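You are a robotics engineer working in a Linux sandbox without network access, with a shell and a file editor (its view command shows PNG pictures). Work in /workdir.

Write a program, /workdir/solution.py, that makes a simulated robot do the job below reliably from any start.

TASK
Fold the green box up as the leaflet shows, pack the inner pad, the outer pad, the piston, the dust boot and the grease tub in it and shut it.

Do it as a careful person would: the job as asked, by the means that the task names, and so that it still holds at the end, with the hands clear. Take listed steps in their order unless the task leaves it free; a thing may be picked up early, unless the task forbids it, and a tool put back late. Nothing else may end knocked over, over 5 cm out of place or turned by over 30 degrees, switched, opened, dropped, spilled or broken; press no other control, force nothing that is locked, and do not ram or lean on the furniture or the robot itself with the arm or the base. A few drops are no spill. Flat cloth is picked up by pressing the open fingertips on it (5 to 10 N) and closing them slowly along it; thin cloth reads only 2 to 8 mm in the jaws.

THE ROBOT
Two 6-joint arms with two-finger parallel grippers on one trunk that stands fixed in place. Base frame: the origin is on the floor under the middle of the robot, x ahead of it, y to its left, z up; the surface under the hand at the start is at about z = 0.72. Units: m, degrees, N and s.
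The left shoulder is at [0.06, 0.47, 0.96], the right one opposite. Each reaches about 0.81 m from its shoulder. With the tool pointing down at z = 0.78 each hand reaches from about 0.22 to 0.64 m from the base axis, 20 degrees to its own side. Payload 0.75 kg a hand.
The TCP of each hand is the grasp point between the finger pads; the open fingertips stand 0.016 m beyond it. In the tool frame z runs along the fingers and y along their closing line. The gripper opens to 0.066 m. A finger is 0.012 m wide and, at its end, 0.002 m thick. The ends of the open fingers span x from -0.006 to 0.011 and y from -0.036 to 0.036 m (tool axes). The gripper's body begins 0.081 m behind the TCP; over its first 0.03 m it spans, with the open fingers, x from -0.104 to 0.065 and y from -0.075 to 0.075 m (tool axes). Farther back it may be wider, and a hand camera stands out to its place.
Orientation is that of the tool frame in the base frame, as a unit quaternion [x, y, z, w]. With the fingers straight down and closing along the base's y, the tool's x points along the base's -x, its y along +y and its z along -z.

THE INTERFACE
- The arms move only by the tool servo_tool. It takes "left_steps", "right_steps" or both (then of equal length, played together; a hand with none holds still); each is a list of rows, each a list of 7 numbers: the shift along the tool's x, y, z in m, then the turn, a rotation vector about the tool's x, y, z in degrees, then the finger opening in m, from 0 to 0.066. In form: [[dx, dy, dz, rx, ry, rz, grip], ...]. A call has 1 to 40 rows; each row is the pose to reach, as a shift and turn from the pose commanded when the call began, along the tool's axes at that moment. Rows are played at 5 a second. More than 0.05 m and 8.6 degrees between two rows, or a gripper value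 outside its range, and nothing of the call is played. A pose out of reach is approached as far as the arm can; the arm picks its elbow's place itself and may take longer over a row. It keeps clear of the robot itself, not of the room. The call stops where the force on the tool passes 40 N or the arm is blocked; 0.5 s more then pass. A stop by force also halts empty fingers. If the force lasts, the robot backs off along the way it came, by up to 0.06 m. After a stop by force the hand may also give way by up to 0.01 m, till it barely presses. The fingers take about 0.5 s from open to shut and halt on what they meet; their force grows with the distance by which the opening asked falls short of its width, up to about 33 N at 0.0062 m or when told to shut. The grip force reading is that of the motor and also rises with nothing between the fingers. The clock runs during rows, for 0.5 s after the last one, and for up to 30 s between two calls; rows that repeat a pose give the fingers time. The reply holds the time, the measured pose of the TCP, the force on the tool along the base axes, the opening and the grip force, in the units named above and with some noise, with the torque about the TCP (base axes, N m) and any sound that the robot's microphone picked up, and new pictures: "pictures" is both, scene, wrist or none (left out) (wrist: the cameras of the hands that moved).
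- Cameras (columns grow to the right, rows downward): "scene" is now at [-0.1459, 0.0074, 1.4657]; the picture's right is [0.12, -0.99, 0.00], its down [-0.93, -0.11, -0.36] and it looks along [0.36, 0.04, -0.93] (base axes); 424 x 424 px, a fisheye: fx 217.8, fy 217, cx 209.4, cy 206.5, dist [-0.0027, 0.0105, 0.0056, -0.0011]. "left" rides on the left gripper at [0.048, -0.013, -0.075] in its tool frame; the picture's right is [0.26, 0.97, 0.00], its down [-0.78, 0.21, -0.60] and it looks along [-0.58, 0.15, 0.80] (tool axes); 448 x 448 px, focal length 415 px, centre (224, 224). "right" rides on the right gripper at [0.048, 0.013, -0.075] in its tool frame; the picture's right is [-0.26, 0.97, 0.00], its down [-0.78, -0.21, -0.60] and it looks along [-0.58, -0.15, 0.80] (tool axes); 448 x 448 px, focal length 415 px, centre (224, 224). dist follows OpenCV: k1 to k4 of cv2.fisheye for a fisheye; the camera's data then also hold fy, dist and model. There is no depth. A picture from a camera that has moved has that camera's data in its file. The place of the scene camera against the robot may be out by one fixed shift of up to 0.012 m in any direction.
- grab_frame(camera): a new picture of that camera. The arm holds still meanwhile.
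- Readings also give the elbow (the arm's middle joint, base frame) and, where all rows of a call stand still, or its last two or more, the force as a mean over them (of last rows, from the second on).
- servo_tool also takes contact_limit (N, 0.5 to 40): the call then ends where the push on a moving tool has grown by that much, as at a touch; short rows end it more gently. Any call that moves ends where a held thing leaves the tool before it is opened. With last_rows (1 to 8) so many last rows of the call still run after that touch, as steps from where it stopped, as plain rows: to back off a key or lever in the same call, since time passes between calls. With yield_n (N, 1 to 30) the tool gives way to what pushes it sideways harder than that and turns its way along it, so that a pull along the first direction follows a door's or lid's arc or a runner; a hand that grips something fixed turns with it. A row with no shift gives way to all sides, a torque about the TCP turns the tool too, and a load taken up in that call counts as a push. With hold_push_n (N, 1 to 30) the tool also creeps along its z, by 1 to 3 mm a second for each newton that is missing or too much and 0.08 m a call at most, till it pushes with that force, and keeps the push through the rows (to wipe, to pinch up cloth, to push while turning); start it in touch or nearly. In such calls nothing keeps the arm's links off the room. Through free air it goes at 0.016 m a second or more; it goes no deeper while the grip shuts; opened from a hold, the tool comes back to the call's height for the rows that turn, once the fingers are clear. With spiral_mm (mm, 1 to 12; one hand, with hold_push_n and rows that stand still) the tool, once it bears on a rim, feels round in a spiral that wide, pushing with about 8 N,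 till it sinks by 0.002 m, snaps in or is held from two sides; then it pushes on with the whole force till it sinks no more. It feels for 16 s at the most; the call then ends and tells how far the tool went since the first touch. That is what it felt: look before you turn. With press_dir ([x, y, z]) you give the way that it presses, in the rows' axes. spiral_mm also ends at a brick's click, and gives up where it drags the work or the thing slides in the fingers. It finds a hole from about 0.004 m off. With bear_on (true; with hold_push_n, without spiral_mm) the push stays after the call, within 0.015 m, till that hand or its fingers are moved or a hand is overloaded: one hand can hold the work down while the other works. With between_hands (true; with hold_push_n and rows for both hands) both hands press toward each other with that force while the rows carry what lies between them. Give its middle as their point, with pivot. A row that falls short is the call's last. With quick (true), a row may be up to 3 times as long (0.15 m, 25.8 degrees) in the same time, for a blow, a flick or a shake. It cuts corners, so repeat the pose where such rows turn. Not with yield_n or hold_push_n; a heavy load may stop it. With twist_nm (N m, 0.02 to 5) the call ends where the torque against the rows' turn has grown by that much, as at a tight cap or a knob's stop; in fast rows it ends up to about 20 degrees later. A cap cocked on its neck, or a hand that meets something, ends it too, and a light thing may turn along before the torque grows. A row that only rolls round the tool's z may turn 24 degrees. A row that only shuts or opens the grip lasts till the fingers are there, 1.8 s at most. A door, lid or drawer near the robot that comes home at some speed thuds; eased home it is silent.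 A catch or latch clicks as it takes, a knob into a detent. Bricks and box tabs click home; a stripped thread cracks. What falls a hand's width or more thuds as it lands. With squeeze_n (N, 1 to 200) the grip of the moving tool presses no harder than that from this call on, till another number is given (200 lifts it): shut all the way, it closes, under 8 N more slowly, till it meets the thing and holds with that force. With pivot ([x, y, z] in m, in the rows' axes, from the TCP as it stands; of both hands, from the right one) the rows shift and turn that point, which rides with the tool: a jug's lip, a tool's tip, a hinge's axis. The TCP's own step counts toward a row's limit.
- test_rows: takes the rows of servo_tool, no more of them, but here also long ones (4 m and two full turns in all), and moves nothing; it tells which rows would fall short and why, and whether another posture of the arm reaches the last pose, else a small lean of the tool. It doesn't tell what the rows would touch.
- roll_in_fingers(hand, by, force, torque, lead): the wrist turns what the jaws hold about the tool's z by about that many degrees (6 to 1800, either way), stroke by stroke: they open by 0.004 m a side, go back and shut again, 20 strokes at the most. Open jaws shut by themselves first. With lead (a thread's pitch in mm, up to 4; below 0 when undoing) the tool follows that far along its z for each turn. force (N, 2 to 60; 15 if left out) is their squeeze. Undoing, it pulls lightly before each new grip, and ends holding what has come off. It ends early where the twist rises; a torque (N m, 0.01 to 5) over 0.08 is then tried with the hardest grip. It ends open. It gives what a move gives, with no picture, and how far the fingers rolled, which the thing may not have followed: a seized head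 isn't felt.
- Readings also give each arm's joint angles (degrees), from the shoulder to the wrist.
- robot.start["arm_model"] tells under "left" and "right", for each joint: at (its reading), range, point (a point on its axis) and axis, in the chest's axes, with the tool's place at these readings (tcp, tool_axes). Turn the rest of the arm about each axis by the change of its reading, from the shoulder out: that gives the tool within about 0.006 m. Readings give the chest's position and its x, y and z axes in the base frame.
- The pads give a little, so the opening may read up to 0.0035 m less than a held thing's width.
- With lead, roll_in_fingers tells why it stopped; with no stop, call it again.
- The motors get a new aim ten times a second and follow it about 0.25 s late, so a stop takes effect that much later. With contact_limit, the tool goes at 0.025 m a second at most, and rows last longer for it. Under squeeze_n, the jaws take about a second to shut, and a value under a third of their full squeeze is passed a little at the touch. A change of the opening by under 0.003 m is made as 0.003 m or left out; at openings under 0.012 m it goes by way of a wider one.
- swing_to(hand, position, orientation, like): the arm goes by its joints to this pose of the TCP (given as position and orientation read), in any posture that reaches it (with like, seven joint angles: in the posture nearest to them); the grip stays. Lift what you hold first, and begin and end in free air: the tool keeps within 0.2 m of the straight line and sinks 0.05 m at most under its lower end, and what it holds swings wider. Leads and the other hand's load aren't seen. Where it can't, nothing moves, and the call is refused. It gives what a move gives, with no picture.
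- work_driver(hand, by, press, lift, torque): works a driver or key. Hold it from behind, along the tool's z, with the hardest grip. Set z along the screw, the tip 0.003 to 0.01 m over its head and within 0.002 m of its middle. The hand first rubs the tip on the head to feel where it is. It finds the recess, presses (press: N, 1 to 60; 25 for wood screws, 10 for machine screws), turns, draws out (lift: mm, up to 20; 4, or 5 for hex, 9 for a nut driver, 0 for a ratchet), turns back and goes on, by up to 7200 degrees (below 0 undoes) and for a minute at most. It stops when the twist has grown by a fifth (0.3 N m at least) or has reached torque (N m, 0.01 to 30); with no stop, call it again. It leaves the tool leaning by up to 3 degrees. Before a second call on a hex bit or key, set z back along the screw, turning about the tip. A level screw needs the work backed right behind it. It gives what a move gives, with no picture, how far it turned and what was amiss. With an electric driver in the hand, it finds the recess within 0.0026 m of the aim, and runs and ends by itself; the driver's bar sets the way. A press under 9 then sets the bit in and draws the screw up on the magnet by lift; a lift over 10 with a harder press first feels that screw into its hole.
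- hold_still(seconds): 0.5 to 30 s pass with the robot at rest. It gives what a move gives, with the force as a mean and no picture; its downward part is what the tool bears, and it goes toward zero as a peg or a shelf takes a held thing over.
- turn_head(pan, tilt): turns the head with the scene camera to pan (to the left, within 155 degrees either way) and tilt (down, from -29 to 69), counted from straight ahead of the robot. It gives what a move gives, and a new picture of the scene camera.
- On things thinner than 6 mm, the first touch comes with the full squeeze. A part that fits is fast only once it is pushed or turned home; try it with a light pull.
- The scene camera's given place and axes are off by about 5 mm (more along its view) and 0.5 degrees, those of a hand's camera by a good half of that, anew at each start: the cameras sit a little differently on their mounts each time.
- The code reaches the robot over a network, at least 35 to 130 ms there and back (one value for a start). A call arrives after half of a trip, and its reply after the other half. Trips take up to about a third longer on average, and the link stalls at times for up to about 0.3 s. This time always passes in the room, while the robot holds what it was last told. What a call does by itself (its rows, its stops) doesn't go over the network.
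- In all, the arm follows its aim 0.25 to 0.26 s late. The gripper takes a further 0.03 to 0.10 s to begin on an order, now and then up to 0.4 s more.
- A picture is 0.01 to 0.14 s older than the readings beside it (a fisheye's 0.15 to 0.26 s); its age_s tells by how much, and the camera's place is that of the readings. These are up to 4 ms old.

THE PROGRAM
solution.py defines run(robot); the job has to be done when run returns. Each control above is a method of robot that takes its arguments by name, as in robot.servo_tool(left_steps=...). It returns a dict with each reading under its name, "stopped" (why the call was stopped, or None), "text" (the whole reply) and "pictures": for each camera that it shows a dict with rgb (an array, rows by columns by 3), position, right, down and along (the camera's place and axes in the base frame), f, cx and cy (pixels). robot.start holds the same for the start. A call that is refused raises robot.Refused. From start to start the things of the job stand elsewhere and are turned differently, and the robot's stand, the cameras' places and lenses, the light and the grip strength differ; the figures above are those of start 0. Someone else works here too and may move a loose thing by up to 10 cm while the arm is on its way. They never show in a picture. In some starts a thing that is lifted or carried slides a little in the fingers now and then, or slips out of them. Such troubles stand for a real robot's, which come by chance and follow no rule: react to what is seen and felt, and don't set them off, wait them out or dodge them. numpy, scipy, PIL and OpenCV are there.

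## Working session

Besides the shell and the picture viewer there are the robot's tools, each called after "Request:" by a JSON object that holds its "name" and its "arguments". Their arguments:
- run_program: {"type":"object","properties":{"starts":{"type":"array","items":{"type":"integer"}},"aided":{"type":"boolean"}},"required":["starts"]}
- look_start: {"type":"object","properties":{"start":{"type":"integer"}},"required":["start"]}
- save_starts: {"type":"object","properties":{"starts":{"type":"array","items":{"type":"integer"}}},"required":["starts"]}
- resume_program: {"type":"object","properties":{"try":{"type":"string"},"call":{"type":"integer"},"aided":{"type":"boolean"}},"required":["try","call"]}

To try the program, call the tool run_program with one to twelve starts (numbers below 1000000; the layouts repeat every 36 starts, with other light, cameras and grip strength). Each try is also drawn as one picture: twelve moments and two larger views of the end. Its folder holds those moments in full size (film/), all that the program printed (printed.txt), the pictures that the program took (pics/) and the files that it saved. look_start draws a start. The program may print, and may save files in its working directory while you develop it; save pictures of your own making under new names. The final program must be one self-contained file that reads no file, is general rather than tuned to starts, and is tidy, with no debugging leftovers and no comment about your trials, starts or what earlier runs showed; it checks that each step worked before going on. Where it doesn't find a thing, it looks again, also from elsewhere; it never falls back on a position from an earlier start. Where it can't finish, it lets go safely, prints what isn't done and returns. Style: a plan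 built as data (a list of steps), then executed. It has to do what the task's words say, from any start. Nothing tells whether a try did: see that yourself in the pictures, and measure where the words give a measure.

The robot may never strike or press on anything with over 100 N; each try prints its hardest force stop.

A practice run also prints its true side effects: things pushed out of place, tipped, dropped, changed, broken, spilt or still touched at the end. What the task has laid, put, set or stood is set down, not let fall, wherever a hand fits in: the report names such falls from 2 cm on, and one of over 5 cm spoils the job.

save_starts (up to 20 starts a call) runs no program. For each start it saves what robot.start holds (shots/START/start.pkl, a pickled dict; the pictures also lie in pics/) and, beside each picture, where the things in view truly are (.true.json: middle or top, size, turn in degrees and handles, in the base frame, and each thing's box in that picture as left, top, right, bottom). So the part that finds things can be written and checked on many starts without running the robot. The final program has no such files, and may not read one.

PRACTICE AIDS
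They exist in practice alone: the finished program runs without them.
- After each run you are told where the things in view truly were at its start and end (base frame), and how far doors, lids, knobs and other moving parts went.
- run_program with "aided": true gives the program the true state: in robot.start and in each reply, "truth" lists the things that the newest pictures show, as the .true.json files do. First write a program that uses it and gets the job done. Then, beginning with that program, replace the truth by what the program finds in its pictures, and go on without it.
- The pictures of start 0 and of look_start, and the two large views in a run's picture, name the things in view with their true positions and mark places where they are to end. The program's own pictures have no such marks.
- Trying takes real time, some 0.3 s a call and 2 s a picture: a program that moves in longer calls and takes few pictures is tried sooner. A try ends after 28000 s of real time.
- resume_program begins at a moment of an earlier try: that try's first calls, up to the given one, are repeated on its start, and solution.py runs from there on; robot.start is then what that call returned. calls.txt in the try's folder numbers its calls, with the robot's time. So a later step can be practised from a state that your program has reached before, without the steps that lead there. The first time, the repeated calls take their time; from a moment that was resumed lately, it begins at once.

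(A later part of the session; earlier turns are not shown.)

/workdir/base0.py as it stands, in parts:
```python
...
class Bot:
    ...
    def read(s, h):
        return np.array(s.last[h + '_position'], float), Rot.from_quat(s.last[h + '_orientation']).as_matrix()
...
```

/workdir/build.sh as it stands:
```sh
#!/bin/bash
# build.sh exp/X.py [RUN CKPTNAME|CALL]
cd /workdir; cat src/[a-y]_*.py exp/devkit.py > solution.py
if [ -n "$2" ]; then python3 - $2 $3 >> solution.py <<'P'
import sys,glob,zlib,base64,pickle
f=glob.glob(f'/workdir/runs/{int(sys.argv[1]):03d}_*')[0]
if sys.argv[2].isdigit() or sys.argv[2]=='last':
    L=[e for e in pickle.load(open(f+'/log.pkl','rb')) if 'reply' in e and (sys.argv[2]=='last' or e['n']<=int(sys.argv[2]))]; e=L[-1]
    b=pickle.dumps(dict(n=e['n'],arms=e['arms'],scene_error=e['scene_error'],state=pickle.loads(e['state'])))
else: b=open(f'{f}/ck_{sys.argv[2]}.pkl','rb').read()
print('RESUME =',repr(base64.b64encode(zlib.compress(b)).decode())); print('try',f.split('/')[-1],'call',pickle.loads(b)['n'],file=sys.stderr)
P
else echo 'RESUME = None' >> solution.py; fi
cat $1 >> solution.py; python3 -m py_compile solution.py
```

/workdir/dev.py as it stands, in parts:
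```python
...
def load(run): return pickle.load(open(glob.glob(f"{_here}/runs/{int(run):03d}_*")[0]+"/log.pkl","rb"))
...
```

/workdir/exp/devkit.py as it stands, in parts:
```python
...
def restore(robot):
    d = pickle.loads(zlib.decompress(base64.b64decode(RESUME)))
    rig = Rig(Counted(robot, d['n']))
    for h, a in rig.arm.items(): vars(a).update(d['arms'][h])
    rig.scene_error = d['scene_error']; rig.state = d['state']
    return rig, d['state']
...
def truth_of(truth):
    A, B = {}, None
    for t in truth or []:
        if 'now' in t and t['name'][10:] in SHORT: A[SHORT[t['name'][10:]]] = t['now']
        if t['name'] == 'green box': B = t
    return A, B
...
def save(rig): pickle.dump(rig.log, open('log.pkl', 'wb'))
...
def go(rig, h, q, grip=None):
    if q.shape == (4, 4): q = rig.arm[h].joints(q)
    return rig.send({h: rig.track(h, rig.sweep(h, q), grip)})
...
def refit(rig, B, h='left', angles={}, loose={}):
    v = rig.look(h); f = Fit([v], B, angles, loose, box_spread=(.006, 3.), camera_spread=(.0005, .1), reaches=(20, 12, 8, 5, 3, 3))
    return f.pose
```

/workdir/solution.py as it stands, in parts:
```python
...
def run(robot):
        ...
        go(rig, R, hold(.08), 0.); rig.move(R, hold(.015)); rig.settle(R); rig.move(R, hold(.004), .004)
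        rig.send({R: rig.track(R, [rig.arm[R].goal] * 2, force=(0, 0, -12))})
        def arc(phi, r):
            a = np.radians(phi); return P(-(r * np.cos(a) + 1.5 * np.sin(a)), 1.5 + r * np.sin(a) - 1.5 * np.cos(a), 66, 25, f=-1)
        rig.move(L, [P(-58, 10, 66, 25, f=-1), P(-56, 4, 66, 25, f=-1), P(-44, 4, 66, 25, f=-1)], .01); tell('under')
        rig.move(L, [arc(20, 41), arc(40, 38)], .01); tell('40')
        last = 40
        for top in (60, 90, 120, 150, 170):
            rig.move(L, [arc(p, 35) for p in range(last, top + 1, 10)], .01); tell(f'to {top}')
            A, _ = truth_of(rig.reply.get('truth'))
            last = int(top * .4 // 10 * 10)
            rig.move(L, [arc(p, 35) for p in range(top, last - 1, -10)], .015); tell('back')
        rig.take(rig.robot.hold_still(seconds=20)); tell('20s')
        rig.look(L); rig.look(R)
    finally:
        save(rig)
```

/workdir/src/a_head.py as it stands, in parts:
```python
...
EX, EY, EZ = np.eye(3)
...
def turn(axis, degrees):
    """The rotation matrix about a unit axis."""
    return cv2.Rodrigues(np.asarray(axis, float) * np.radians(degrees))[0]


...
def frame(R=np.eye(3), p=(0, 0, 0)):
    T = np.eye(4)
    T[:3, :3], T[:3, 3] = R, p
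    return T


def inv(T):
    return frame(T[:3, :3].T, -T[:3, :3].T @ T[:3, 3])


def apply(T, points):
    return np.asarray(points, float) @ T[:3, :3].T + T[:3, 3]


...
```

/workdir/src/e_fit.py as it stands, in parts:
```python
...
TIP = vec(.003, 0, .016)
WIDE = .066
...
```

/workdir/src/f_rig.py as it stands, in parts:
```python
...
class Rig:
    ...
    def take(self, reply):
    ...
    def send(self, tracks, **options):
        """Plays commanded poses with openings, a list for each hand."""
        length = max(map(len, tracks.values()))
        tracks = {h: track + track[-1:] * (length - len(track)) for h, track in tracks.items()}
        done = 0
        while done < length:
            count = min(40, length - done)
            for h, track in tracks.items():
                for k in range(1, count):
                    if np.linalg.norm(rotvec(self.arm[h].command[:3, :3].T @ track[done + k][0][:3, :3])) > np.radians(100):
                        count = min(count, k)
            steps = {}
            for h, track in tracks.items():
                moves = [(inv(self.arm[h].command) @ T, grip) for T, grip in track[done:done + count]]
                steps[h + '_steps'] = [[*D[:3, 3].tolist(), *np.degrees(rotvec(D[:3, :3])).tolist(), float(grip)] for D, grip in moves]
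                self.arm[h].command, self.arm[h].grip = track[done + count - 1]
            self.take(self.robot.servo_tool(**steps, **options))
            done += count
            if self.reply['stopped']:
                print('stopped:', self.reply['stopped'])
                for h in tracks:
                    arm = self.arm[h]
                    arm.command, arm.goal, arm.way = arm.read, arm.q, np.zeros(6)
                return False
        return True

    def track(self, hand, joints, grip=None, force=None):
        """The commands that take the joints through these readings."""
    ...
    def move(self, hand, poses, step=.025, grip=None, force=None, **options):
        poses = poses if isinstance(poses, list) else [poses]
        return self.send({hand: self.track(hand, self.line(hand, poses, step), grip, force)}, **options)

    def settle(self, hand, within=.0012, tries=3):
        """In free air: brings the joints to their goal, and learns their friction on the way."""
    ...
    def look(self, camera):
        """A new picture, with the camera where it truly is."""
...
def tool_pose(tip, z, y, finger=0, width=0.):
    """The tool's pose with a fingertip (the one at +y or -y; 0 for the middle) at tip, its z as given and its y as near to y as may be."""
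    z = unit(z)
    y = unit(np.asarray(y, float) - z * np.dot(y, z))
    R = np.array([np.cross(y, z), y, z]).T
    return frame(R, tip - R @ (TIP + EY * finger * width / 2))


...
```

Request:
{"name": "resume_program", "arguments": {"try": "010_start34", "call": 44, "aided": true}}

```text
start 34: the program ran to its end; ended at 139 s after 37 calls; force stops 0; side effects: pad box is still touched; picture: runs/014_start34/film.png
truly, at the start (base frame, m): green box middle [0.419, 0.02, 0.721], turned -4.0 degrees; inner pad middle [0.285, -0.14, 0.728], turned -55.0 degrees; green box inside top [0.419, 0.022, 0.723], turned -4.0 degrees; outer pad middle [0.587, -0.21, 0.728], turned -152.0 degrees; piston middle [0.32, -0.273, 0.733], turned 165.0 degrees; dust boot middle [0.4, -0.21, 0.728], turned -4.0 degrees; grease tub middle [0.615, -0.116, 0.732], turned -122.0 degrees; green box back wall middle [0.426, 0.12, 0.721], turned to -0.0 degrees (shut 90.0, open 0.0); green box left side middle [0.293, 0.028, 0.721], turned to 0.0 degrees (shut 90.0, open 0.0); green box front wall middle [0.412, -0.081, 0.721], turned to -0.0 degrees (shut 90.0, open 0.0); green box right side middle [0.544, 0.011, 0.721], turned to 0.0 degrees (shut 90.0, open 0.0); green box left back ear middle [0.3, 0.128, 0.721], turned to 0.0 degrees (shut 90.0, open 0.0); green box right back ear middle [0.551, 0.111, 0.721], turned to 0.0 degrees (shut 90.0, open 0.0); green box wall top middle [0.41, -0.108, 0.721], turned to -0.0 degrees (shut 90.0, open 0.0); green box lid middle [0.432, 0.216, 0.721], turned to 0.0 degrees (shut 90.0, open 0.0); green box left front ear middle [0.286, -0.074, 0.721], turned to -0.0 degrees (shut 90.0, open 0.0)
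truly, at the end (base frame, m): green box middle [0.42, 0.018, 0.721], turned -3.0 degrees; inner pad middle [0.285, -0.14, 0.728], turned -56.0 degrees; green box inside top [0.42, 0.019, 0.723], turned -3.0 degrees; piston middle [0.32, -0.273, 0.733], turned 165.0 degrees; dust boot middle [0.4, -0.21, 0.728], turned -4.0 degrees; green box front wall middle [0.414, -0.083, 0.722], turned to 0.2 degrees (shut 90.0, open 0.0); green box wall top middle [0.412, -0.11, 0.722], turned to -0.0 degrees (shut 90.0, open 0.0); green box right side middle [0.546, 0.01, 0.722], turned to 0.1 degrees (shut 90.0, open 0.0); green box left side middle [0.295, 0.025, 0.722], turned to 0.9 degrees (shut 90.0, open 0.0); green box inner wall middle [0.411, -0.137, 0.722], turned to -0.0 degrees (shut 90.0, open 0.0); green box left back ear middle [0.301, 0.125, 0.722], turned to 0.3 degrees (shut 90.0, open 0.0); green box back wall middle [0.426, 0.118, 0.721], turned to 0.0 degrees (shut 90.0, open 0.0); green box left front ear middle [0.289, -0.077, 0.722], turned to -0.0 degrees (shut 90.0, open 0.0); green box right back ear middle [0.552, 0.11, 0.722], turned to 0.0 degrees (shut 90.0, open 0.0); green box left lid wing middle [0.317, 0.224, 0.722], turned to 0.0 degrees (shut 90.0, open 0.0); green box lid middle [0.432, 0.214, 0.722], turned to -0.0 degrees (shut 90.0, open 0.0)
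truly, parts that move: green box back wall turns from 90 (shut) to 0 (open) degrees: -0 at the start, -0 to 0.2 on the way, 0 at the end; green box left side turns from 90 (shut) to 0 (open) degrees: 0 at the start, 0 to 0.9 on the way, 0.9 at the end; green box front wall turns from 90 (shut) to 0 (open) degrees: -0 at the start, -0 to 0.2 on the way, 0.2 at the end; green box right side turns from 90 (shut) to 0 (open) degrees: 0 at the start, 0 to 0.1 on the way, 0.1 at the end; green box left back ear turns from 90 (shut) to 0 (open) degrees: 0 at the start, 0 to 0.4 on the way, 0.3 at the end; green box right back ear turns from 90 (shut) to 0 (open) degrees: 0 at the start, 0 to 0 on the way, 0 at the end; green box wall top turns from 90 (shut) to 0 (open) degrees: -0 at the start, -0 to -0 on the way, -0 at the end; green box lid turns from 90 (shut) to 0 (open) degrees: 0 at the start, -0.2 to 0 on the way, -0 at the end
50 press    side 0.1 outer -153.7 -0.48 inner -88.7 2.10 Fz 26 g 0.1 Ty -0.53 w 65.0 [0.418, 0.019, 0.721]
51 squeeze  side 0.7 outer -149.0 -0.00 inner -89.3 2.22 Fz 19 g 6.5 Ty -0.88 w 59.8 [0.417, 0.019, 0.721]
52 lift     side 0.2 outer -143.2 17.06 inner -89.4 2.53 Fz 21 g 0.0 Ty -0.73 w 55.7 [0.417, 0.019, 0.721]
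53 open     side 0.2 outer -150.6 20.18 inner -89.0 2.86 Fz 10 g 0.0 Ty -0.04 w 64.0 [0.418, 0.019, 0.721]
56 press    side 0.2 outer -153.9 -0.25 inner -89.3 2.05 Fz 24 g 0.0 Ty -0.43 w 64.6 [0.42, 0.017, 0.721]
57 squeeze  side 0.5 outer -148.2 -0.07 inner -90.6 2.07 Fz 17 g 6.5 Ty -0.83 w 57.6 [0.418, 0.017, 0.721]
58 lift     side 0.2 outer -138.4 25.11 inner -91.1 3.00 Fz 21 g 0.1 Ty -0.72 w 52.2 [0.418, 0.017, 0.721]
59 open     side 0.9 outer -147.8 30.18 inner -90.5 3.01 Fz 11 g 0.0 Ty 0.15 w 63.4 [0.419, 0.017, 0.721]
62 up       side 0.9 outer -170.2 50.69 inner -110.2 78.02 Fz -5 g 0.0 Ty 0.03 w 65.9 [0.42, 0.017, 0.721]
67 under    side 0.9 outer -168.5 47.83 inner -109.0 75.98 Fz 6 g 0.0 Ty 0.17 w 65.9 [0.42, 0.017, 0.721]
68 40       side 0.9 outer -155.8 68.06 inner -96.3 96.37 Fz -8 g 0.0 Ty -0.08 w 65.9 [0.42, 0.017, 0.721]
69 to 60    side 0.9 outer -144.3 75.15 inner -84.6 103.08 Fz -8 g 0.1 Ty -0.08 w 65.9 [0.42, 0.017, 0.721]
70 back     side 0.9 outer -158.4 56.44 inner -98.8 84.44 Fz 5 g 0.1 Ty 0.06 w 65.9 [0.42, 0.017, 0.721]
71 to 90    side 0.9 outer -128.0 78.73 inner -68.4 106.76 Fz 4 g 0.0 Ty -0.06 w 65.9 [0.42, 0.017, 0.721]
72 back     side 0.9 outer -156.4 61.16 inner -96.8 89.21 Fz 5 g 0.0 Ty 0.05 w 65.9 [0.42, 0.017, 0.721]
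73 to 120   side 0.9 outer -110.6 75.78 inner -50.9 103.66 Fz 3 g 0.1 Ty 0.01 w 65.9 [0.42, 0.017, 0.721]
74 back     side 0.9 outer -152.3 66.71 inner -92.7 94.84 Fz 5 g 0.0 Ty 0.03 w 65.9 [0.42, 0.017, 0.721]
75 to 150   side 0.9 outer -97.3 63.05 inner -37.6 90.92 Fz 4 g 0.1 Ty 0.15 w 65.9 [0.42, 0.017, 0.721]
76 back     side 0.9 outer -142.1 75.84 inner -82.6 104.10 Fz -5 g 0.0 Ty 0.08 w 65.9 [0.42, 0.017, 0.721]
77 to 170   side 0.9 outer -91.3 51.91 inner -31.6 79.87 Fz 4 g 0.1 Ty 0.1 w 65.9 [0.42, 0.017, 0.721]
78 back     side 0.9 outer -142.9 77.07 inner -83.6 105.74 Fz -4 g 0.1 Ty 0.09 w 65.9 [0.42, 0.017, 0.721]
79 20s      side 0.9 outer -144.0 79.21 inner -84.7 107.99 Fz -4 g 0.1 Ty 0.05 w 65.9 [0.42, 0.018, 0.721]
```

```bash
cd /workdir && python3 -c "
from dev import *
L=load(14)
for e in L:
    if 'reply' in e and e['n'] in (51,52,67,68):
        print(e['n'],[l for l in e['reply']['text'].split('\n') if not l.startswith(('right_','chest','head','left_e','left_j'))])
print({k for e in L if 'reply' in e for k in e['reply']})
"; sed -n 50,54p runs/014_start34/calls.txt | cut -c1-600
```

```text
51 ['time: 69.7', 'left_position: [0.3009, 0.0712, 0.7385]', 'left_orientation: [0.73, 0.684, -0.002, 0.014]', 'left_contact_force: [-6.0, 6.6, 19.0]', 'left_torque: [-0.27, -0.88, -0.01]', 'left_gripper_width: 0.0598', 'left_grasp_force: 6.5', "left joints allow a turn about the tool's z of: [140.0, -210.0]"]
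52 ['time: 70.9', 'left_position: [0.3086, 0.0686, 0.7477]', 'left_orientation: [0.727, 0.672, -0.106, -0.094]', 'left_contact_force: [-8.8, 9.5, 20.6]', 'left_torque: [-0.1, -0.73, 0.01]', 'left_gripper_width: 0.0557', 'left_grasp_force: 0.0', "left joints allow a turn about the tool's z of: [120.0, -220.0]"]
67 ['time: 92.7', 'left_position: [0.2741, 0.0744, 0.7959]', 'left_orientation: [0.713, 0.67, 0.136, 0.155]', 'left_contact_force: [-1.5, 6.4, 6.3]', 'left_torque: [0.33, 0.17, 0.15]', 'left_gripper_width: 0.0659', 'left_grasp_force: 0.0', "left hand out of reach, approached as far as the arm can: row 1 (row 1: the arm would meet the robot's body; short by 0.006 m and 0.0 degrees)", "left joints allow a turn about the tool's z of: [0.0, -160.0]"]
68 ['time: 94.2', 'left_position: [0.2865, 0.0744, 0.816]', 'left_orientation: [0.712, 0.671, 0.138, 0.154]', 'left_contact_force: [-1.2, 1.7, -8.0]', 'left_torque: [-0.26, -0.08, -0.14]', 'left_gripper_width: 0.0659', 'left_grasp_force: 0.0', "left joints allow a turn about the tool's z of: [170.0, -170.0]"]
{'right_mean force', 'chest position', 'left_elbow', 'left_orientation', "left joints allow a turn about the tool's z of", 'time', 'text', 'stopped', 'right_orientation', 'right_joint angles', 'left hand out of reach, approached as far as the arm can', 'left_torque', 'left_position', 'left_mean force', 'right_position', 'right_torque', 'right_contact_force', 'arm_model', 'left_joint angles', 'left_gripper_width', 'left_grasp_force', 'left_contact_force', "right joints allow a turn about the tool's z of", 'truth', 'right_grasp_force', 'right_gripper_width', 'right_elbow', 'head pan, tilt', 'chest axes'}
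50 68.4 s servo_tool
51 69.7 s servo_tool
52 70.9 s servo_tool
53 72.2 s servo_tool
54 73.7 s servo_tool
```

```bash
cd /workdir && python3 - <<'E'
s=open('src/f_rig.py').read()
s=s.replace("""            if self.reply['stopped']:
                print('stopped:', self.reply['stopped'])
""","""            if self.reply['stopped'] or any('out of reach' in key for key in self.reply):
                print('stopped:', self.reply['stopped'], [v for k, v in self.reply.items() if 'out of reach' in k])  # DEV
""")
open('src/f_rig.py','w').write(s)
E
cat > exp/side8.py <<'E'
def run(robot):
    rig, B = restore(robot)
    try:
        L, R = 'left', 'right'
        def P(d, z, w, tilt, Y=.045, f=1):
            t = np.radians(tilt)
            return B @ frame(turn(EZ, 0)) @ tool_pose((-.1015 + d / 1000, Y, z / 1000), turn(EZ, yaw) @ (np.sin(t), np.sin(np.radians(pitch)), -np.cos(t)), turn(EZ, yaw) @ EX, f, w / 1000)
        def tell():
            A, _ = truth_of(rig.reply.get('truth')); a = rig.arm[L]
            tips = [apply(inv(B) @ a.pose, TIP + EY * s * a.width / 2) * 1000 for s in (-1, 1)]
            return f'{A.get("sideL")} (%.1f %.1f g%.0f)' % (tips[0][0], tips[0][2], rig.reply['left_grasp_force'])
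        F = (0, 0, -18)
        for t0, step, dw, yaw, pitch in ((2, .02, 3, 0, 0), (2, .004, 3, 0, 0), (1, .004, 3, 0, 0), (2.6, .004, 3, 0, 0), (2, .004, 1.5, 0, 0), (2, .004, 6, 0, 0),
                                         (2, .004, 3, 6, 0), (2, .004, 3, -6, 0), (2, .004, 3, 0, 12), (2, .004, 3, 0, -12), (2, .02, 3, 6, 0), (2, .02, 3, -6, 0)):
            rig.move(L, P(13, 12, 66, t0), grip=WIDE); rig.settle(L); rig.state = B = refit(rig, B)
            rig.move(L, P(13, 3, 66, t0), .004); rig.move(L, P(13, 3, 66, t0), .004, force=F)
            rig.move(L, P(13, 3, 61, t0), .004, grip=(60.5 - dw) / 1000, force=F); s = [tell()]
            for end in (-2, -7):
                rig.move(L, P(13, 3, 61, end), step, force=F); s.append(tell())
            rig.move(L, P(13, 3, 66, end), .004, grip=WIDE, force=F)
            print(rig.robot.n, t0, step, dw, yaw, pitch, '|', ' '.join(s))
    finally:
        save(rig)
E
./build.sh exp/side8.py 10 touch
```

```text
try 010_start34 call 44
```

Request:
{"name": "resume_program", "arguments": {"try": "010_start34", "call": 44, "aided": true}}

```text
start 34: the program ran to its end; ended at 161 s after 102 calls; force stops 0; side effects: pad box is still touched; picture: runs/015_start34/film.png
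truly, at the start (base frame, m): green box middle [0.419, 0.02, 0.721], turned -4.0 degrees; inner pad middle [0.285, -0.14, 0.728], turned -55.0 degrees; green box inside top [0.419, 0.022, 0.723], turned -4.0 degrees; outer pad middle [0.587, -0.21, 0.728], turned -152.0 degrees; piston middle [0.32, -0.273, 0.733], turned 165.0 degrees; dust boot middle [0.4, -0.21, 0.728], turned -4.0 degrees; grease tub middle [0.615, -0.116, 0.732], turned -122.0 degrees; green box back wall middle [0.426, 0.12, 0.721], turned to -0.0 degrees (shut 90.0, open 0.0); green box left side middle [0.293, 0.028, 0.721], turned to 0.0 degrees (shut 90.0, open 0.0); green box front wall middle [0.412, -0.081, 0.721], turned to -0.0 degrees (shut 90.0, open 0.0); green box right side middle [0.544, 0.011, 0.721], turned to 0.0 degrees (shut 90.0, open 0.0); green box left back ear middle [0.3, 0.128, 0.721], turned to 0.0 degrees (shut 90.0, open 0.0); green box right back ear middle [0.551, 0.111, 0.721], turned to 0.0 degrees (shut 90.0, open 0.0); green box wall top middle [0.41, -0.108, 0.721], turned to -0.0 degrees (shut 90.0, open 0.0); green box lid middle [0.432, 0.216, 0.721], turned to 0.0 degrees (shut 90.0, open 0.0); green box left front ear middle [0.286, -0.074, 0.721], turned to -0.0 degrees (shut 90.0, open 0.0)
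truly, at the end (base frame, m): green box middle [0.413, 0.021, 0.721], turned -3.0 degrees; inner pad middle [0.284, -0.14, 0.728], turned -57.0 degrees; outer pad middle [0.587, -0.21, 0.728], turned -152.0 degrees; piston middle [0.32, -0.273, 0.733], turned 165.0 degrees; dust boot middle [0.4, -0.21, 0.728], turned -4.0 degrees; grease tub middle [0.615, -0.116, 0.732], turned -122.0 degrees; green box left side middle [0.287, 0.027, 0.722], turned to 0.2 degrees (shut 90.0, open 0.0); green box left back ear middle [0.292, 0.127, 0.722], turned to 0.3 degrees (shut 90.0, open 0.0); green box back wall middle [0.418, 0.121, 0.722], turned to 0.1 degrees (shut 90.0, open 0.0); green box left front ear middle [0.282, -0.075, 0.722], turned to -0.0 degrees (shut 90.0, open 0.0); green box left lid wing middle [0.307, 0.226, 0.722], turned to 0.0 degrees (shut 90.0, open 0.0); green box front wall middle [0.408, -0.08, 0.722], turned to 0.2 degrees (shut 90.0, open 0.0); green box lid middle [0.422, 0.217, 0.722], turned to -0.1 degrees (shut 90.0, open 0.0); green box wall top middle [0.406, -0.107, 0.722], turned to -0.0 degrees (shut 90.0, open 0.0); green box inner wall middle [0.405, -0.134, 0.722], turned to -0.0 degrees (shut 90.0, open 0.0); green box right side middle [0.538, 0.015, 0.722], turned to 0.2 degrees (shut 90.0, open 0.0)
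truly, parts that move: green box back wall turns from 90 (shut) to 0 (open) degrees: -0 at the start, -0 to 0.2 on the way, 0.1 at the end; green box left side turns from 90 (shut) to 0 (open) degrees: 0 at the start, 0 to 11.8 on the way, 0.2 at the end; green box front wall turns from 90 (shut) to 0 (open) degrees: -0 at the start, -0 to 0.4 on the way, 0.2 at the end; green box right side turns from 90 (shut) to 0 (open) degrees: 0 at the start, 0 to 0.2 on the way, 0.2 at the end; green box left back ear turns from 90 (shut) to 0 (open) degrees: 0 at the start, 0 to 0.3 on the way, 0.3 at the end; green box right back ear turns from 90 (shut) to 0 (open) degrees: 0 at the start, 0 to 0 on the way, 0 at the end; green box wall top turns from 90 (shut) to 0 (open) degrees: -0 at the start, -0.1 to -0 on the way, -0 at the end; green box lid turns from 90 (shut) to 0 (open) degrees: 0 at the start, -0.2 to 0 on the way, -0.1 at the end
54 2 0.02 3 0 0 | 0.3 (-149.8 0.0 g5) 4.8 (-149.8 3.9 g5) 10.9 (-149.2 8.9 g4)
63 2 0.004 3 0 0 | 0.5 (-149.6 -0.1 g3) 5.4 (-149.2 4.1 g3) 0.6 (-147.0 9.2 g0)
71 1 0.004 3 0 0 | 0.9 (-149.9 1.3 g6) 4.4 (-150.0 4.3 g6) 10.4 (-149.4 9.4 g5)
81 2.6 0.004 3 0 0 | 0.6 (-150.9 0.0 g4) 5.8 (-150.7 4.4 g3) 0.2 (-148.1 9.2 g0)
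89 2 0.004 1.5 0 0 | 0.8 (-149.9 0.7 g3) 5.8 (-149.8 5.0 g4) 0.8 (-147.6 9.6 g0)
97 2 0.004 6 0 0 | 1.2 (-150.1 0.6 g8) 6.0 (-150.0 4.7 g8) 11.8 (-149.4 9.8 g7)
105 2 0.004 3 6 0 | 0.6 (-149.7 0.7 g6) 5.2 (-149.4 4.4 g4) 0.4 (-146.6 9.3 g0)
113 2 0.004 3 -6 0 | 0.9 (-149.7 0.6 g6) 5.9 (-149.7 4.8 g5) 11.5 (-148.9 9.8 g5)
122 2 0.004 3 0 12 | 0.7 (-150.8 1.5 g6) 5.1 (-150.8 5.4 g6) 0.3 (-146.8 9.8 g0)
130 2 0.004 3 0 -12 | 0.7 (-149.8 1.8 g9) 5.5 (-149.7 5.9 g7) 11.1 (-149.0 11.2 g7)
138 2 0.02 3 6 0 | 0.6 (-150.1 0.4 g11) 5.7 (-150.1 4.7 g10) 11.2 (-149.4 10.0 g9)
146 2 0.02 3 -6 0 | 0.5 (-150.0 0.7 g8) 5.4 (-150.2 4.7 g8) 11.4 (-149.4 9.8 g7)
```

```bash
cd /workdir && cat > exp/side7.py <<'E'
def run(robot):
    rig, B = restore(robot)
    try:
        L, R = 'left', 'right'
        def P(d, z, w, tilt, Y=.045, f=1):
            t = np.radians(tilt)
            return B @ tool_pose((-.1015 + d / 1000, Y, z / 1000), (np.sin(t), 0, -np.cos(t)), (1, 0, 0), f, w / 1000)
        def tell(tag):
            A, _ = truth_of(rig.reply.get('truth')); a = rig.arm[L]
            tips = [apply(inv(B) @ a.pose, TIP + EY * s * a.width / 2) * 1000 for s in (-1, 1)]
            print(rig.robot.n, f'{tag:8s} side {A.get("sideL")} outer %.1f %.2f inner %.1f %.2f' % (tips[0][0], tips[0][2], tips[1][0], tips[1][2]), 'Fz %.0f' % a.force[2], 'g', rig.reply['left_grasp_force'], 'Ty', rig.reply['left_torque'][1], 'w %.1f' % (a.width * 1000), _ and _['centre'])
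        t0, F = 2, (0, 0, -22)
        rig.move(L, P(13, 30, 66, t0), grip=WIDE); rig.move(L, P(13, 12, 66, t0)); rig.settle(L); rig.state = B = refit(rig, B)
        for end, ask in ((-18, 54), (-30, 53)):
            rig.move(L, P(13, 3, 66, t0), .004); rig.move(L, P(13, 3, 66, t0), .004, force=F); tell('press')
            rig.move(L, P(13, 3, 61, t0), .004, grip=ask / 1000, force=F); tell('squeeze')
            rig.move(L, P(13, 3, 59, end), .02, force=F); tell('lift')
            rig.move(L, P(13, 3, 66, end), .004, grip=WIDE, force=F); tell('open')
            rig.move(L, P(13, 20, 66, t0), .01)
        rig.move(L, P(13, 60, 66, 0), .01); tell('up')
        hold = lambda z: B @ tool_pose((.06, -.04, z), (.05, .45, -.92), (-1, .5, 0))
        go(rig, R, hold(.08), 0.); rig.move(R, hold(.015)); rig.settle(R); rig.move(R, hold(.004), .004)
        rig.send({R: rig.track(R, [rig.arm[R].goal] * 2, force=(0, 0, -15))})
        Q = lambda d, z: P(d, z, 66, 5, f=-1)
        rig.move(L, [Q(-56, 40), Q(-56, 4), Q(-46, 4)], .01); tell('under')
        rig.move(L, [Q(-42, 12), Q(-36, 20)], .01); tell('40')
        def arc(phi, r):
            a = np.radians(phi)
            if phi < 90: return Q(-47.7 * np.cos(a) - 1.5, 25)
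            return Q(-(r * np.cos(a) + 1.5 * np.sin(a)), 1.5 + r * np.sin(a) - 1.5 * np.cos(a))
        last = 40
        for top in (60, 90, 120, 150, 170):
            rig.move(L, [arc(p, 30) for p in range(last, top + 1, 10)], .01); tell(f'to {top}')
            last = int(top * .4 // 10 * 10)
            rig.move(L, [arc(p, 30) for p in range(top, last - 1, -10)], .015); tell('back')
        rig.take(rig.robot.hold_still(seconds=20)); tell('20s')
        rig.look(L); rig.look(R)
    finally:
        save(rig)
E
./build.sh exp/side7.py 10 touch
```

```text
try 010_start34 call 44
```

Request:
{"name": "resume_program", "arguments": {"try": "010_start34", "call": 44, "aided": true}}

```text
start 34: the program ran to its end; ended at 142 s after 39 calls; force stops 0; side effects: pad box is still touched; picture: runs/016_start34/film.png
truly, at the start (base frame, m): green box middle [0.419, 0.02, 0.721], turned -4.0 degrees; inner pad middle [0.285, -0.14, 0.728], turned -55.0 degrees; green box inside top [0.419, 0.022, 0.723], turned -4.0 degrees; outer pad middle [0.587, -0.21, 0.728], turned -152.0 degrees; piston middle [0.32, -0.273, 0.733], turned 165.0 degrees; dust boot middle [0.4, -0.21, 0.728], turned -4.0 degrees; grease tub middle [0.615, -0.116, 0.732], turned -122.0 degrees; green box back wall middle [0.426, 0.12, 0.721], turned to -0.0 degrees (shut 90.0, open 0.0); green box left side middle [0.293, 0.028, 0.721], turned to 0.0 degrees (shut 90.0, open 0.0); green box front wall middle [0.412, -0.081, 0.721], turned to -0.0 degrees (shut 90.0, open 0.0); green box right side middle [0.544, 0.011, 0.721], turned to 0.0 degrees (shut 90.0, open 0.0); green box left back ear middle [0.3, 0.128, 0.721], turned to 0.0 degrees (shut 90.0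, open 0.0); green box right back ear middle [0.551, 0.111, 0.721], turned to 0.0 degrees (shut 90.0, open 0.0); green box wall top middle [0.41, -0.108, 0.721], turned to -0.0 degrees (shut 90.0, open 0.0); green box lid middle [0.432, 0.216, 0.721], turned to 0.0 degrees (shut 90.0, open 0.0); green box left front ear middle [0.286, -0.074, 0.721], turned to -0.0 degrees (shut 90.0, open 0.0)
truly, at the end (base frame, m): green box middle [0.423, 0.018, 0.721], turned -4.0 degrees; inner pad middle [0.286, -0.143, 0.728], turned -56.0 degrees; green box inside top [0.423, 0.019, 0.723], turned -4.0 degrees; outer pad middle [0.587, -0.21, 0.728], turned -152.0 degrees; piston middle [0.32, -0.273, 0.733], turned 165.0 degrees; dust boot middle [0.4, -0.21, 0.728], turned -4.0 degrees; green box left side middle [0.299, 0.026, 0.729], turned to 17.5 degrees (shut 90.0, open 0.0); green box left back ear middle [0.306, 0.126, 0.729], turned to 0.1 degrees (shut 90.0, open 0.0); green box front wall middle [0.417, -0.083, 0.722], turned to 0.2 degrees (shut 90.0, open 0.0); green box right side middle [0.549, 0.009, 0.722], turned to 0.1 degrees (shut 90.0, open 0.0); green box wall top middle [0.415, -0.11, 0.722], turned to -0.1 degrees (shut 90.0, open 0.0); green box inner wall middle [0.413, -0.137, 0.722], turned to -0.1 degrees (shut 90.0, open 0.0); green box back wall middle [0.43, 0.118, 0.721], turned to 0.0 degrees (shut 90.0, open 0.0); green box left front ear middle [0.292, -0.077, 0.728], turned to -0.9 degrees (shut 90.0, open 0.0); green box left lid wing middle [0.321, 0.224, 0.722], turned to 0.0 degrees (shut 90.0, open 0.0); green box lid middle [0.436, 0.213, 0.722], turned to -0.0 degrees (shut 90.0, open 0.0)
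truly, parts that move: green box back wall turns from 90 (shut) to 0 (open) degrees: -0 at the start, -0 to 0.2 on the way, 0 at the end; green box left side turns from 90 (shut) to 0 (open) degrees: 0 at the start, 0 to 43.3 on the way, 17.5 at the end; green box front wall turns from 90 (shut) to 0 (open) degrees: -0 at the start, -0 to 0.3 on the way, 0.2 at the end; green box right side turns from 90 (shut) to 0 (open) degrees: 0 at the start, 0 to 0.1 on the way, 0.1 at the end; green box left back ear turns from 90 (shut) to 0 (open) degrees: 0 at the start, 0 to 0.1 on the way, 0.1 at the end; green box right back ear turns from 90 (shut) to 0 (open) degrees: 0 at the start, 0 to 0 on the way, 0 at the end; green box wall top turns from 90 (shut) to 0 (open) degrees: -0 at the start, -0.1 to -0 on the way, -0.1 at the end; green box lid turns from 90 (shut) to 0 (open) degrees: 0 at the start, -0.2 to 0 on the way, -0 at the end
50 press    side 0.1 outer -154.6 -0.19 inner -88.8 2.16 Fz 23 g 0.1 Ty -0.41 w 65.9 [0.418, 0.019, 0.721]
51 squeeze  side 0.3 outer -149.6 -0.17 inner -90.2 2.08 Fz 22 g 10.8 Ty -0.75 w 59.5 [0.417, 0.019, 0.721]
52 lift     side 24.7 outer -145.8 19.69 inner -90.5 2.54 Fz 24 g 7.2 Ty -0.95 w 57.9 [0.417, 0.019, 0.721]
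53 open     side 5.5 outer -151.1 22.15 inner -90.3 2.90 Fz 12 g 0.0 Ty 0.03 w 63.7 [0.417, 0.019, 0.721]
56 press    side 5.5 outer -153.4 -0.47 inner -88.1 1.96 Fz 24 g 0.0 Ty -0.69 w 65.3 [0.42, 0.017, 0.721]
57 squeeze  side 5.8 outer -147.3 -0.03 inner -89.7 2.16 Fz 21 g 10.7 Ty -0.72 w 57.6 [0.419, 0.017, 0.721]
58 lift     side 43.3 outer -137.7 28.87 inner -89.8 3.08 Fz 23 g 3.3 Ty -0.8 w 54.4 [0.419, 0.017, 0.721]
59 open     side 16.3 outer -144.6 33.71 inner -89.5 3.25 Fz 12 g 0.0 Ty 0.25 w 63.0 [0.419, 0.017, 0.721]
61 up       side 16.3 outer -155.0 60.10 inner -89.1 60.10 Fz -8 g 0.0 Ty -0.29 w 65.9 [0.42, 0.017, 0.721]
69 under    side 16.3 outer -150.6 1.92 inner -84.9 7.30 Fz 2 g 0.0 Ty -0.16 w 65.9 [0.421, 0.018, 0.721]
70 40       side 23.2 outer -142.5 16.69 inner -76.8 21.57 Fz -8 g 0.0 Ty -0.23 w 65.9 [0.421, 0.018, 0.721]
71 to 60    side 28.1 outer -138.8 21.57 inner -73.1 26.03 Fz 5 g 0.2 Ty -0.13 w 65.9 [0.422, 0.017, 0.721]
72 back     side 17.5 outer -147.0 25.46 inner -81.4 31.35 Fz -6 g 0.0 Ty 0.29 w 65.9 [0.423, 0.017, 0.721]
73 to 90    side 17.5 outer -105.1 30.34 inner -39.5 35.83 Fz 3 g 0.2 Ty -0.3 w 65.9 [0.423, 0.017, 0.721]
74 back     side 17.5 outer -142.9 25.70 inner -77.3 31.86 Fz -7 g 0.0 Ty 0.25 w 65.9 [0.423, 0.017, 0.721]
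75 to 120   side 17.5 outer -88.8 27.77 inner -23.2 33.32 Fz 3 g 0.0 Ty -0.28 w 65.9 [0.423, 0.017, 0.721]
76 back     side 17.5 outer -138.0 24.66 inner -72.4 30.73 Fz -6 g 0.0 Ty 0.3 w 65.9 [0.423, 0.017, 0.721]
77 to 150   side 17.5 outer -77.4 16.92 inner -11.7 22.18 Fz 3 g 0.1 Ty -0.24 w 65.9 [0.423, 0.017, 0.721]
78 back     side 17.5 outer -125.2 25.65 inner -59.5 31.54 Fz -5 g 0.0 Ty 0.26 w 65.9 [0.423, 0.017, 0.721]
79 to 170   side 17.5 outer -73.6 7.44 inner -7.9 12.85 Fz 5 g 0.1 Ty 0.17 w 65.9 [0.423, 0.017, 0.721]
80 back     side 17.5 outer -125.5 25.17 inner -59.8 31.15 Fz -6 g 0.0 Ty 0.29 w 65.9 [0.423, 0.017, 0.721]
81 20s      side 17.5 outer -125.8 29.08 inner -60.2 35.31 Fz -4 g 0.0 Ty 0.0 w 65.9 [0.423, 0.018, 0.721]
```

```bash
cd /workdir && cat > exp/side9.py <<'E'
def run(robot):
    rig, B = restore(robot)
    try:
        L, R = 'left', 'right'
        def P(d, z, w, tilt, Y=.045, f=1):
            t = np.radians(tilt)
            return B @ tool_pose((-.1015 + d / 1000, Y, z / 1000), (np.sin(t), 0, -np.cos(t)), (1, 0, 0), f, w / 1000)
        def tell(tag):
            A, _ = truth_of(rig.reply.get('truth')); a = rig.arm[L]
            tips = [apply(inv(B) @ a.pose, TIP + EY * s * a.width / 2) * 1000 for s in (-1, 1)]
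            print(rig.robot.n, f'{tag:8s} side {A.get("sideL")} outer %.1f %.2f' % (tips[0][0], tips[0][2]), 'F %.0f %.0f %.0f' % tuple(a.force), _ and _['centre'])
        Q = lambda d, z: P(d, z, 66, 5, f=-1)
        rig.move(L, [Q(-40, 9), Q(-30, 17), Q(-20, 22)], .006); tell('40')
        def arc(phi, r):
            a = np.radians(phi)
            if phi < 90: return Q(-47.7 * np.cos(a) - 1.5, 25)
            return Q(-(r * np.cos(a) + 1.5 * np.sin(a)), 1.5 + r * np.sin(a) - 1.5 * np.cos(a))
        last = 70
        for top in (70, 90, 110, 130, 150, 170):
            rig.move(L, [arc(p, 30) for p in range(last, top + 1, 10)], .01); tell(f'to {top}')
            last = int(top * .4 // 10 * 10)
            rig.move(L, [arc(p, 30) for p in range(top, last - 1, -10)], .015); tell('back')
        rig.take(rig.robot.hold_still(seconds=20)); tell('20s')
        rig.look(L); rig.look(R)
    finally:
        save(rig)
E
./build.sh exp/side9.py 16 69
```

```text
try 016_start34 call 69
```

Request:
{"name": "resume_program", "arguments": {"try": "016_start34", "call": 69, "aided": true}}

```text
start 34: the program ran to its end; ended at 147 s after 16 calls; force stops 0; side effects: pad box is still touched; picture: runs/017_start34/film.png
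truly, at the start (base frame, m): green box middle [0.419, 0.02, 0.721], turned -4.0 degrees; inner pad middle [0.285, -0.14, 0.728], turned -55.0 degrees; green box inside top [0.419, 0.022, 0.723], turned -4.0 degrees; outer pad middle [0.587, -0.21, 0.728], turned -152.0 degrees; piston middle [0.32, -0.273, 0.733], turned 165.0 degrees; dust boot middle [0.4, -0.21, 0.728], turned -4.0 degrees; grease tub middle [0.615, -0.116, 0.732], turned -122.0 degrees; green box back wall middle [0.426, 0.12, 0.721], turned to -0.0 degrees (shut 90.0, open 0.0); green box left side middle [0.293, 0.028, 0.721], turned to 0.0 degrees (shut 90.0, open 0.0); green box front wall middle [0.412, -0.081, 0.721], turned to -0.0 degrees (shut 90.0, open 0.0); green box right side middle [0.544, 0.011, 0.721], turned to 0.0 degrees (shut 90.0, open 0.0); green box left back ear middle [0.3, 0.128, 0.721], turned to 0.0 degrees (shut 90.0, open 0.0); green box right back ear middle [0.551, 0.111, 0.721], turned to 0.0 degrees (shut 90.0, open 0.0); green box wall top middle [0.41, -0.108, 0.721], turned to -0.0 degrees (shut 90.0, open 0.0); green box lid middle [0.432, 0.216, 0.721], turned to 0.0 degrees (shut 90.0, open 0.0); green box left front ear middle [0.286, -0.074, 0.721], turned to -0.0 degrees (shut 90.0, open 0.0)
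truly, at the end (base frame, m): green box middle [0.425, 0.016, 0.721], turned -4.0 degrees; inner pad middle [0.286, -0.143, 0.728], turned -56.0 degrees; green box inside top [0.425, 0.018, 0.723], turned -4.0 degrees; outer pad middle [0.587, -0.21, 0.728], turned -152.0 degrees; piston middle [0.32, -0.273, 0.733], turned 165.0 degrees; dust boot middle [0.4, -0.21, 0.728], turned -4.0 degrees; green box left side middle [0.301, 0.025, 0.729], turned to 17.4 degrees (shut 90.0, open 0.0); green box left back ear middle [0.308, 0.125, 0.729], turned to 0.1 degrees (shut 90.0, open 0.0); green box front wall middle [0.419, -0.084, 0.722], turned to 0.2 degrees (shut 90.0, open 0.0); green box right side middle [0.551, 0.008, 0.722], turned to 0.1 degrees (shut 90.0, open 0.0); green box wall top middle [0.417, -0.111, 0.722], turned to -0.1 degrees (shut 90.0, open 0.0); green box inner wall middle [0.415, -0.138, 0.722], turned to -0.1 degrees (shut 90.0, open 0.0); green box back wall middle [0.432, 0.117, 0.721], turned to 0.0 degrees (shut 90.0, open 0.0); green box left front ear middle [0.294, -0.078, 0.728], turned to -0.9 degrees (shut 90.0, open 0.0); green box left lid wing middle [0.323, 0.223, 0.722], turned to 0.0 degrees (shut 90.0, open 0.0); green box lid middle [0.438, 0.212, 0.722], turned to -0.0 degrees (shut 90.0, open 0.0)
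truly, parts that move: green box back wall turns from 90 (shut) to 0 (open) degrees: -0 at the start, -0 to 0.2 on the way, 0 at the end; green box left side turns from 90 (shut) to 0 (open) degrees: 0 at the start, 0 to 43.3 on the way, 17.4 at the end; green box front wall turns from 90 (shut) to 0 (open) degrees: -0 at the start, -0 to 0.3 on the way, 0.2 at the end; green box right side turns from 90 (shut) to 0 (open) degrees: 0 at the start, 0 to 0.1 on the way, 0.1 at the end; green box left back ear turns from 90 (shut) to 0 (open) degrees: 0 at the start, 0 to 0.1 on the way, 0.1 at the end; green box right back ear turns from 90 (shut) to 0 (open) degrees: 0 at the start, 0 to 0 on the way, 0 at the end; green box wall top turns from 90 (shut) to 0 (open) degrees: -0 at the start, -0.1 to -0 on the way, -0.1 at the end; green box lid turns from 90 (shut) to 0 (open) degrees: 0 at the start, -0.2 to 0 on the way, -0 at the end
70 40       side 33.3 outer -133.9 18.98 F -19 18 7 [0.425, 0.016, 0.721]
71 to 70    side 37.2 outer -131.8 21.54 F -12 8 -6 [0.425, 0.016, 0.721]
72 back     side 17.4 outer -146.9 25.58 F 9 -14 -6 [0.425, 0.016, 0.721]
73 to 90    side 17.4 outer -105.5 30.79 F -10 14 2 [0.425, 0.016, 0.721]
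74 back     side 17.4 outer -142.6 25.70 F 10 -15 -6 [0.425, 0.016, 0.721]
75 to 110   side 17.4 outer -94.3 29.46 F -10 14 3 [0.425, 0.016, 0.721]
76 back     side 17.4 outer -137.5 23.73 F 10 -15 -6 [0.425, 0.016, 0.721]
77 to 130   side 17.4 outer -84.9 23.83 F -10 13 2 [0.425, 0.016, 0.721]
78 back     side 17.4 outer -131.7 24.67 F 10 -15 -7 [0.425, 0.016, 0.721]
79 to 150   side 17.4 outer -78.2 16.72 F -12 14 5 [0.425, 0.016, 0.721]
80 back     side 17.4 outer -125.4 25.09 F 10 -14 -7 [0.425, 0.016, 0.721]
81 to 170   side 17.4 outer -73.7 7.63 F -10 12 6 [0.425, 0.016, 0.721]
82 back     side 17.4 outer -126.5 25.17 F 10 -15 -6 [0.425, 0.016, 0.721]
83 20s      side 17.4 outer -127.1 28.25 F 3 -6 -5 [0.425, 0.016, 0.721]
```

```bash
cd /workdir && python3 - <<'E'
s=open('exp/side9.py').read()
s=s.replace("        rig.move(L, [Q(-40, 9), Q(-30, 17), Q(-20, 22)], .006); tell('40')\n","")
s=s.replace("if phi < 90: return Q(-47.7 * np.cos(a) - 1.5, 25)","if phi <= 90: return Q(-47.7 * np.cos(a) - 1.5 * np.sin(a) + 5, 47.7 * np.sin(a) - 10)")
s=s.replace("last = 70","last = 20").replace("(70, 90, 110, 130, 150, 170)","(50, 70, 90, 110, 130, 150, 170)").replace("arc(p, 30)","arc(p, 35)").replace("int(top * .4 // 10 * 10)","max(20, int(top * .35 // 10 * 10))")
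open('exp/side9.py','w').write(s)
E
./build.sh exp/side9.py 16 69
```

```text
try 016_start34 call 69
```

Request:
{"name": "resume_program", "arguments": {"try": "016_start34", "call": 69, "aided": true}}

```text
start 34: the program ran to its end; ended at 150 s after 17 calls; force stops 0; side effects: pad box is still touched; picture: runs/018_start34/film.png
truly, at the start (base frame, m): green box middle [0.419, 0.02, 0.721], turned -4.0 degrees; inner pad middle [0.285, -0.14, 0.728], turned -55.0 degrees; green box inside top [0.419, 0.022, 0.723], turned -4.0 degrees; outer pad middle [0.587, -0.21, 0.728], turned -152.0 degrees; piston middle [0.32, -0.273, 0.733], turned 165.0 degrees; dust boot middle [0.4, -0.21, 0.728], turned -4.0 degrees; grease tub middle [0.615, -0.116, 0.732], turned -122.0 degrees; green box back wall middle [0.426, 0.12, 0.721], turned to -0.0 degrees (shut 90.0, open 0.0); green box left side middle [0.293, 0.028, 0.721], turned to 0.0 degrees (shut 90.0, open 0.0); green box front wall middle [0.412, -0.081, 0.721], turned to -0.0 degrees (shut 90.0, open 0.0); green box right side middle [0.544, 0.011, 0.721], turned to 0.0 degrees (shut 90.0, open 0.0); green box left back ear middle [0.3, 0.128, 0.721], turned to 0.0 degrees (shut 90.0, open 0.0); green box right back ear middle [0.551, 0.111, 0.721], turned to 0.0 degrees (shut 90.0, open 0.0); green box wall top middle [0.41, -0.108, 0.721], turned to -0.0 degrees (shut 90.0, open 0.0); green box lid middle [0.432, 0.216, 0.721], turned to 0.0 degrees (shut 90.0, open 0.0); green box left front ear middle [0.286, -0.074, 0.721], turned to -0.0 degrees (shut 90.0, open 0.0)
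truly, at the end (base frame, m): green box middle [0.424, 0.017, 0.721], turned -4.0 degrees; inner pad middle [0.286, -0.143, 0.728], turned -56.0 degrees; green box inside top [0.424, 0.019, 0.723], turned -4.0 degrees; outer pad middle [0.587, -0.21, 0.728], turned -152.0 degrees; piston middle [0.32, -0.273, 0.733], turned 165.0 degrees; dust boot middle [0.4, -0.21, 0.728], turned -4.0 degrees; green box left side middle [0.317, 0.024, 0.745], turned to 75.7 degrees (shut 90.0, open 0.0); green box left back ear middle [0.32, 0.124, 0.744], turned to -5.8 degrees (shut 90.0, open 0.0); green box front wall middle [0.418, -0.084, 0.722], turned to 0.2 degrees (shut 90.0, open 0.0); green box right side middle [0.549, 0.009, 0.722], turned to 0.1 degrees (shut 90.0, open 0.0); green box wall top middle [0.416, -0.111, 0.722], turned to -0.1 degrees (shut 90.0, open 0.0); green box inner wall middle [0.414, -0.138, 0.722], turned to -0.1 degrees (shut 90.0, open 0.0); green box back wall middle [0.43, 0.117, 0.722], turned to 0.0 degrees (shut 90.0, open 0.0); green box left front ear middle [0.307, -0.078, 0.744], turned to -5.8 degrees (shut 90.0, open 0.0); green box left lid wing middle [0.321, 0.223, 0.722], turned to 0.0 degrees (shut 90.0, open 0.0); green box lid middle [0.436, 0.213, 0.722], turned to -0.0 degrees (shut 90.0, open 0.0)
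truly, parts that move: green box back wall turns from 90 (shut) to 0 (open) degrees: -0 at the start, -0 to 0.1 on the way, 0 at the end; green box left side turns from 90 (shut) to 0 (open) degrees: 0 at the start, 0 to 142.2 on the way, 75.7 at the end; green box front wall turns from 90 (shut) to 0 (open) degrees: -0 at the start, -0 to 0.3 on the way, 0.2 at the end; green box right side turns from 90 (shut) to 0 (open) degrees: 0 at the start, 0 to 0.1 on the way, 0.1 at the end; green box left back ear turns from 90 (shut) to 0 (open) degrees: 0 at the start, -13.3 to 0.1 on the way, -5.8 at the end; green box right back ear turns from 90 (shut) to 0 (open) degrees: 0 at the start, 0 to 0 on the way, 0 at the end; green box wall top turns from 90 (shut) to 0 (open) degrees: -0 at the start, -0.1 to -0 on the way, -0.1 at the end; green box lid turns from 90 (shut) to 0 (open) degrees: 0 at the start, -0.1 to 0 on the way, -0 at the end
70 to 50    side 37.7 outer -136.3 22.43 F -5 -0 -8 [0.421, 0.018, 0.721]
71 back     side 18.0 outer -143.5 6.02 F 1 -4 5 [0.421, 0.018, 0.721]
72 to 70    side 52.7 outer -125.9 30.33 F -15 16 3 [0.422, 0.017, 0.721]
73 back     side 25.0 outer -141.6 6.27 F 3 -4 5 [0.422, 0.017, 0.721]
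74 to 90    side 79.6 outer -105.5 36.18 F -13 16 4 [0.422, 0.017, 0.721]
75 back     side 38.4 outer -136.9 14.11 F 3 -4 4 [0.422, 0.017, 0.721]
76 to 110   side 88.0 outer -98.5 33.40 F -16 14 4 [0.422, 0.017, 0.721]
77 back     side 43.5 outer -136.8 13.51 F 2 -4 4 [0.423, 0.017, 0.721]
78 to 130   side 109.9 outer -86.6 30.57 F -14 16 6 [0.423, 0.017, 0.721]
79 back     side 55.0 outer -132.4 20.00 F 3 -4 6 [0.423, 0.018, 0.721]
80 to 150   side 135.2 outer -75.2 22.85 F -9 9 10 [0.423, 0.018, 0.721]
81 back     side 68.9 outer -127.6 27.28 F 10 -14 -7 [0.423, 0.018, 0.721]
82 to 170   side 142.2 outer -71.6 19.50 F -19 20 20 [0.424, 0.017, 0.721]
83 back     side 75.7 outer -125.9 27.22 F 9 -15 -7 [0.424, 0.017, 0.721]
84 20s      side 75.7 outer -126.5 29.86 F 4 -6 -3 [0.424, 0.017, 0.721]
```

```bash
cd /workdir
python3 - <<'E'
import json,glob,numpy as np
for s in range(36):
    T={}
    for f in glob.glob(f'shots/{s}/pics/*.true.json'):
        d=json.load(open(f)); d=d if isinstance(d,list) else d.get('things',d)
        for t in d: T[t['name']]=t
    o=[]
    for n,t in T.items():
        if n.startswith('green') or n in('inner pad','outer pad','piston','dust boot','grease tub'): continue
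        c=t.get('centre',t.get('top')); o.append(f"{n[:12]}({c[0]:.2f},{c[1]:.2f},{t.get('yaw',0):.0f})")
    b=T['green box']['centre']
    print(s,'box %.2f %.2f'%tuple(b[:2]),' '.join(o)[:170])
E
```

```text
0 box 0.38 0.18 coolant outl(0.28,-0.27,-90)
1 box 0.31 0.14 leaflet(0.71,0.08,-89)
2 box 0.31 0.18 
3 box 0.46 0.10 coolant outl(0.28,-0.37,-90)
4 box 0.43 0.20 coolant outl(0.28,-0.27,-90)
5 box 0.43 0.16 coolant outl(0.28,-0.27,-90)
6 box 0.41 0.10 coolant outl(0.28,-0.37,-90)
7 box 0.31 0.11 coolant outl(0.23,-0.32,-90)
8 box 0.38 0.15 
9 box 0.37 0.20 
10 box 0.35 0.17 coolant outl(0.28,-0.27,-90)
11 box 0.39 0.07 coolant outl(0.28,-0.37,-90)
12 box 0.43 0.17 coolant outl(0.28,-0.32,-90)
13 box 0.35 0.21 coolant outl(0.28,-0.27,-90)
14 box 0.34 0.21 
15 box 0.38 0.16 coolant outl(0.28,-0.27,-90)
16 box 0.40 0.16 
17 box 0.43 0.11 coolant outl(0.28,-0.27,-90) rusty thermo(0.50,-0.44,-90) new thermost(0.37,-0.44,-90)
18 box 0.35 0.16 coolant outl(0.28,-0.27,-90)
19 box 0.41 0.17 rusty thermo(0.45,-0.49,-90) leaflet(0.69,-0.48,-90)
20 box 0.33 0.24 
21 box 0.32 0.21 leaflet(0.51,0.49,-47)
22 box 0.38 0.10 coolant outl(0.28,-0.37,-90)
23 box 0.39 0.08 coolant outl(0.28,-0.32,-90)
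24 box 0.40 0.22 coolant outl(0.28,-0.27,-90) new thermost(0.37,-0.44,-90)
25 box 0.35 0.18 coolant outl(0.28,-0.32,-90)
26 box 0.41 0.07 rusty thermo(0.50,-0.54,-90) coolant outl(0.28,-0.37,-90) new thermost(0.37,-0.54,-90) leaflet(0.74,-0.53,-90)
27 box 0.45 0.22 coolant outl(0.28,-0.27,-90) new thermost(0.37,-0.44,-90) rusty thermo(0.50,-0.44,-90)
28 box 0.43 0.17 coolant outl(0.28,-0.27,-90)
29 box 0.34 0.19 
30 box 0.42 0.16 
31 box 0.31 0.17 leaflet(0.61,0.42,-60)
32 box 0.38 0.18 
33 box 0.46 0.23 coolant outl(0.28,-0.27,-90)
34 box 0.42 0.02 
35 box 0.36 0.15 
```

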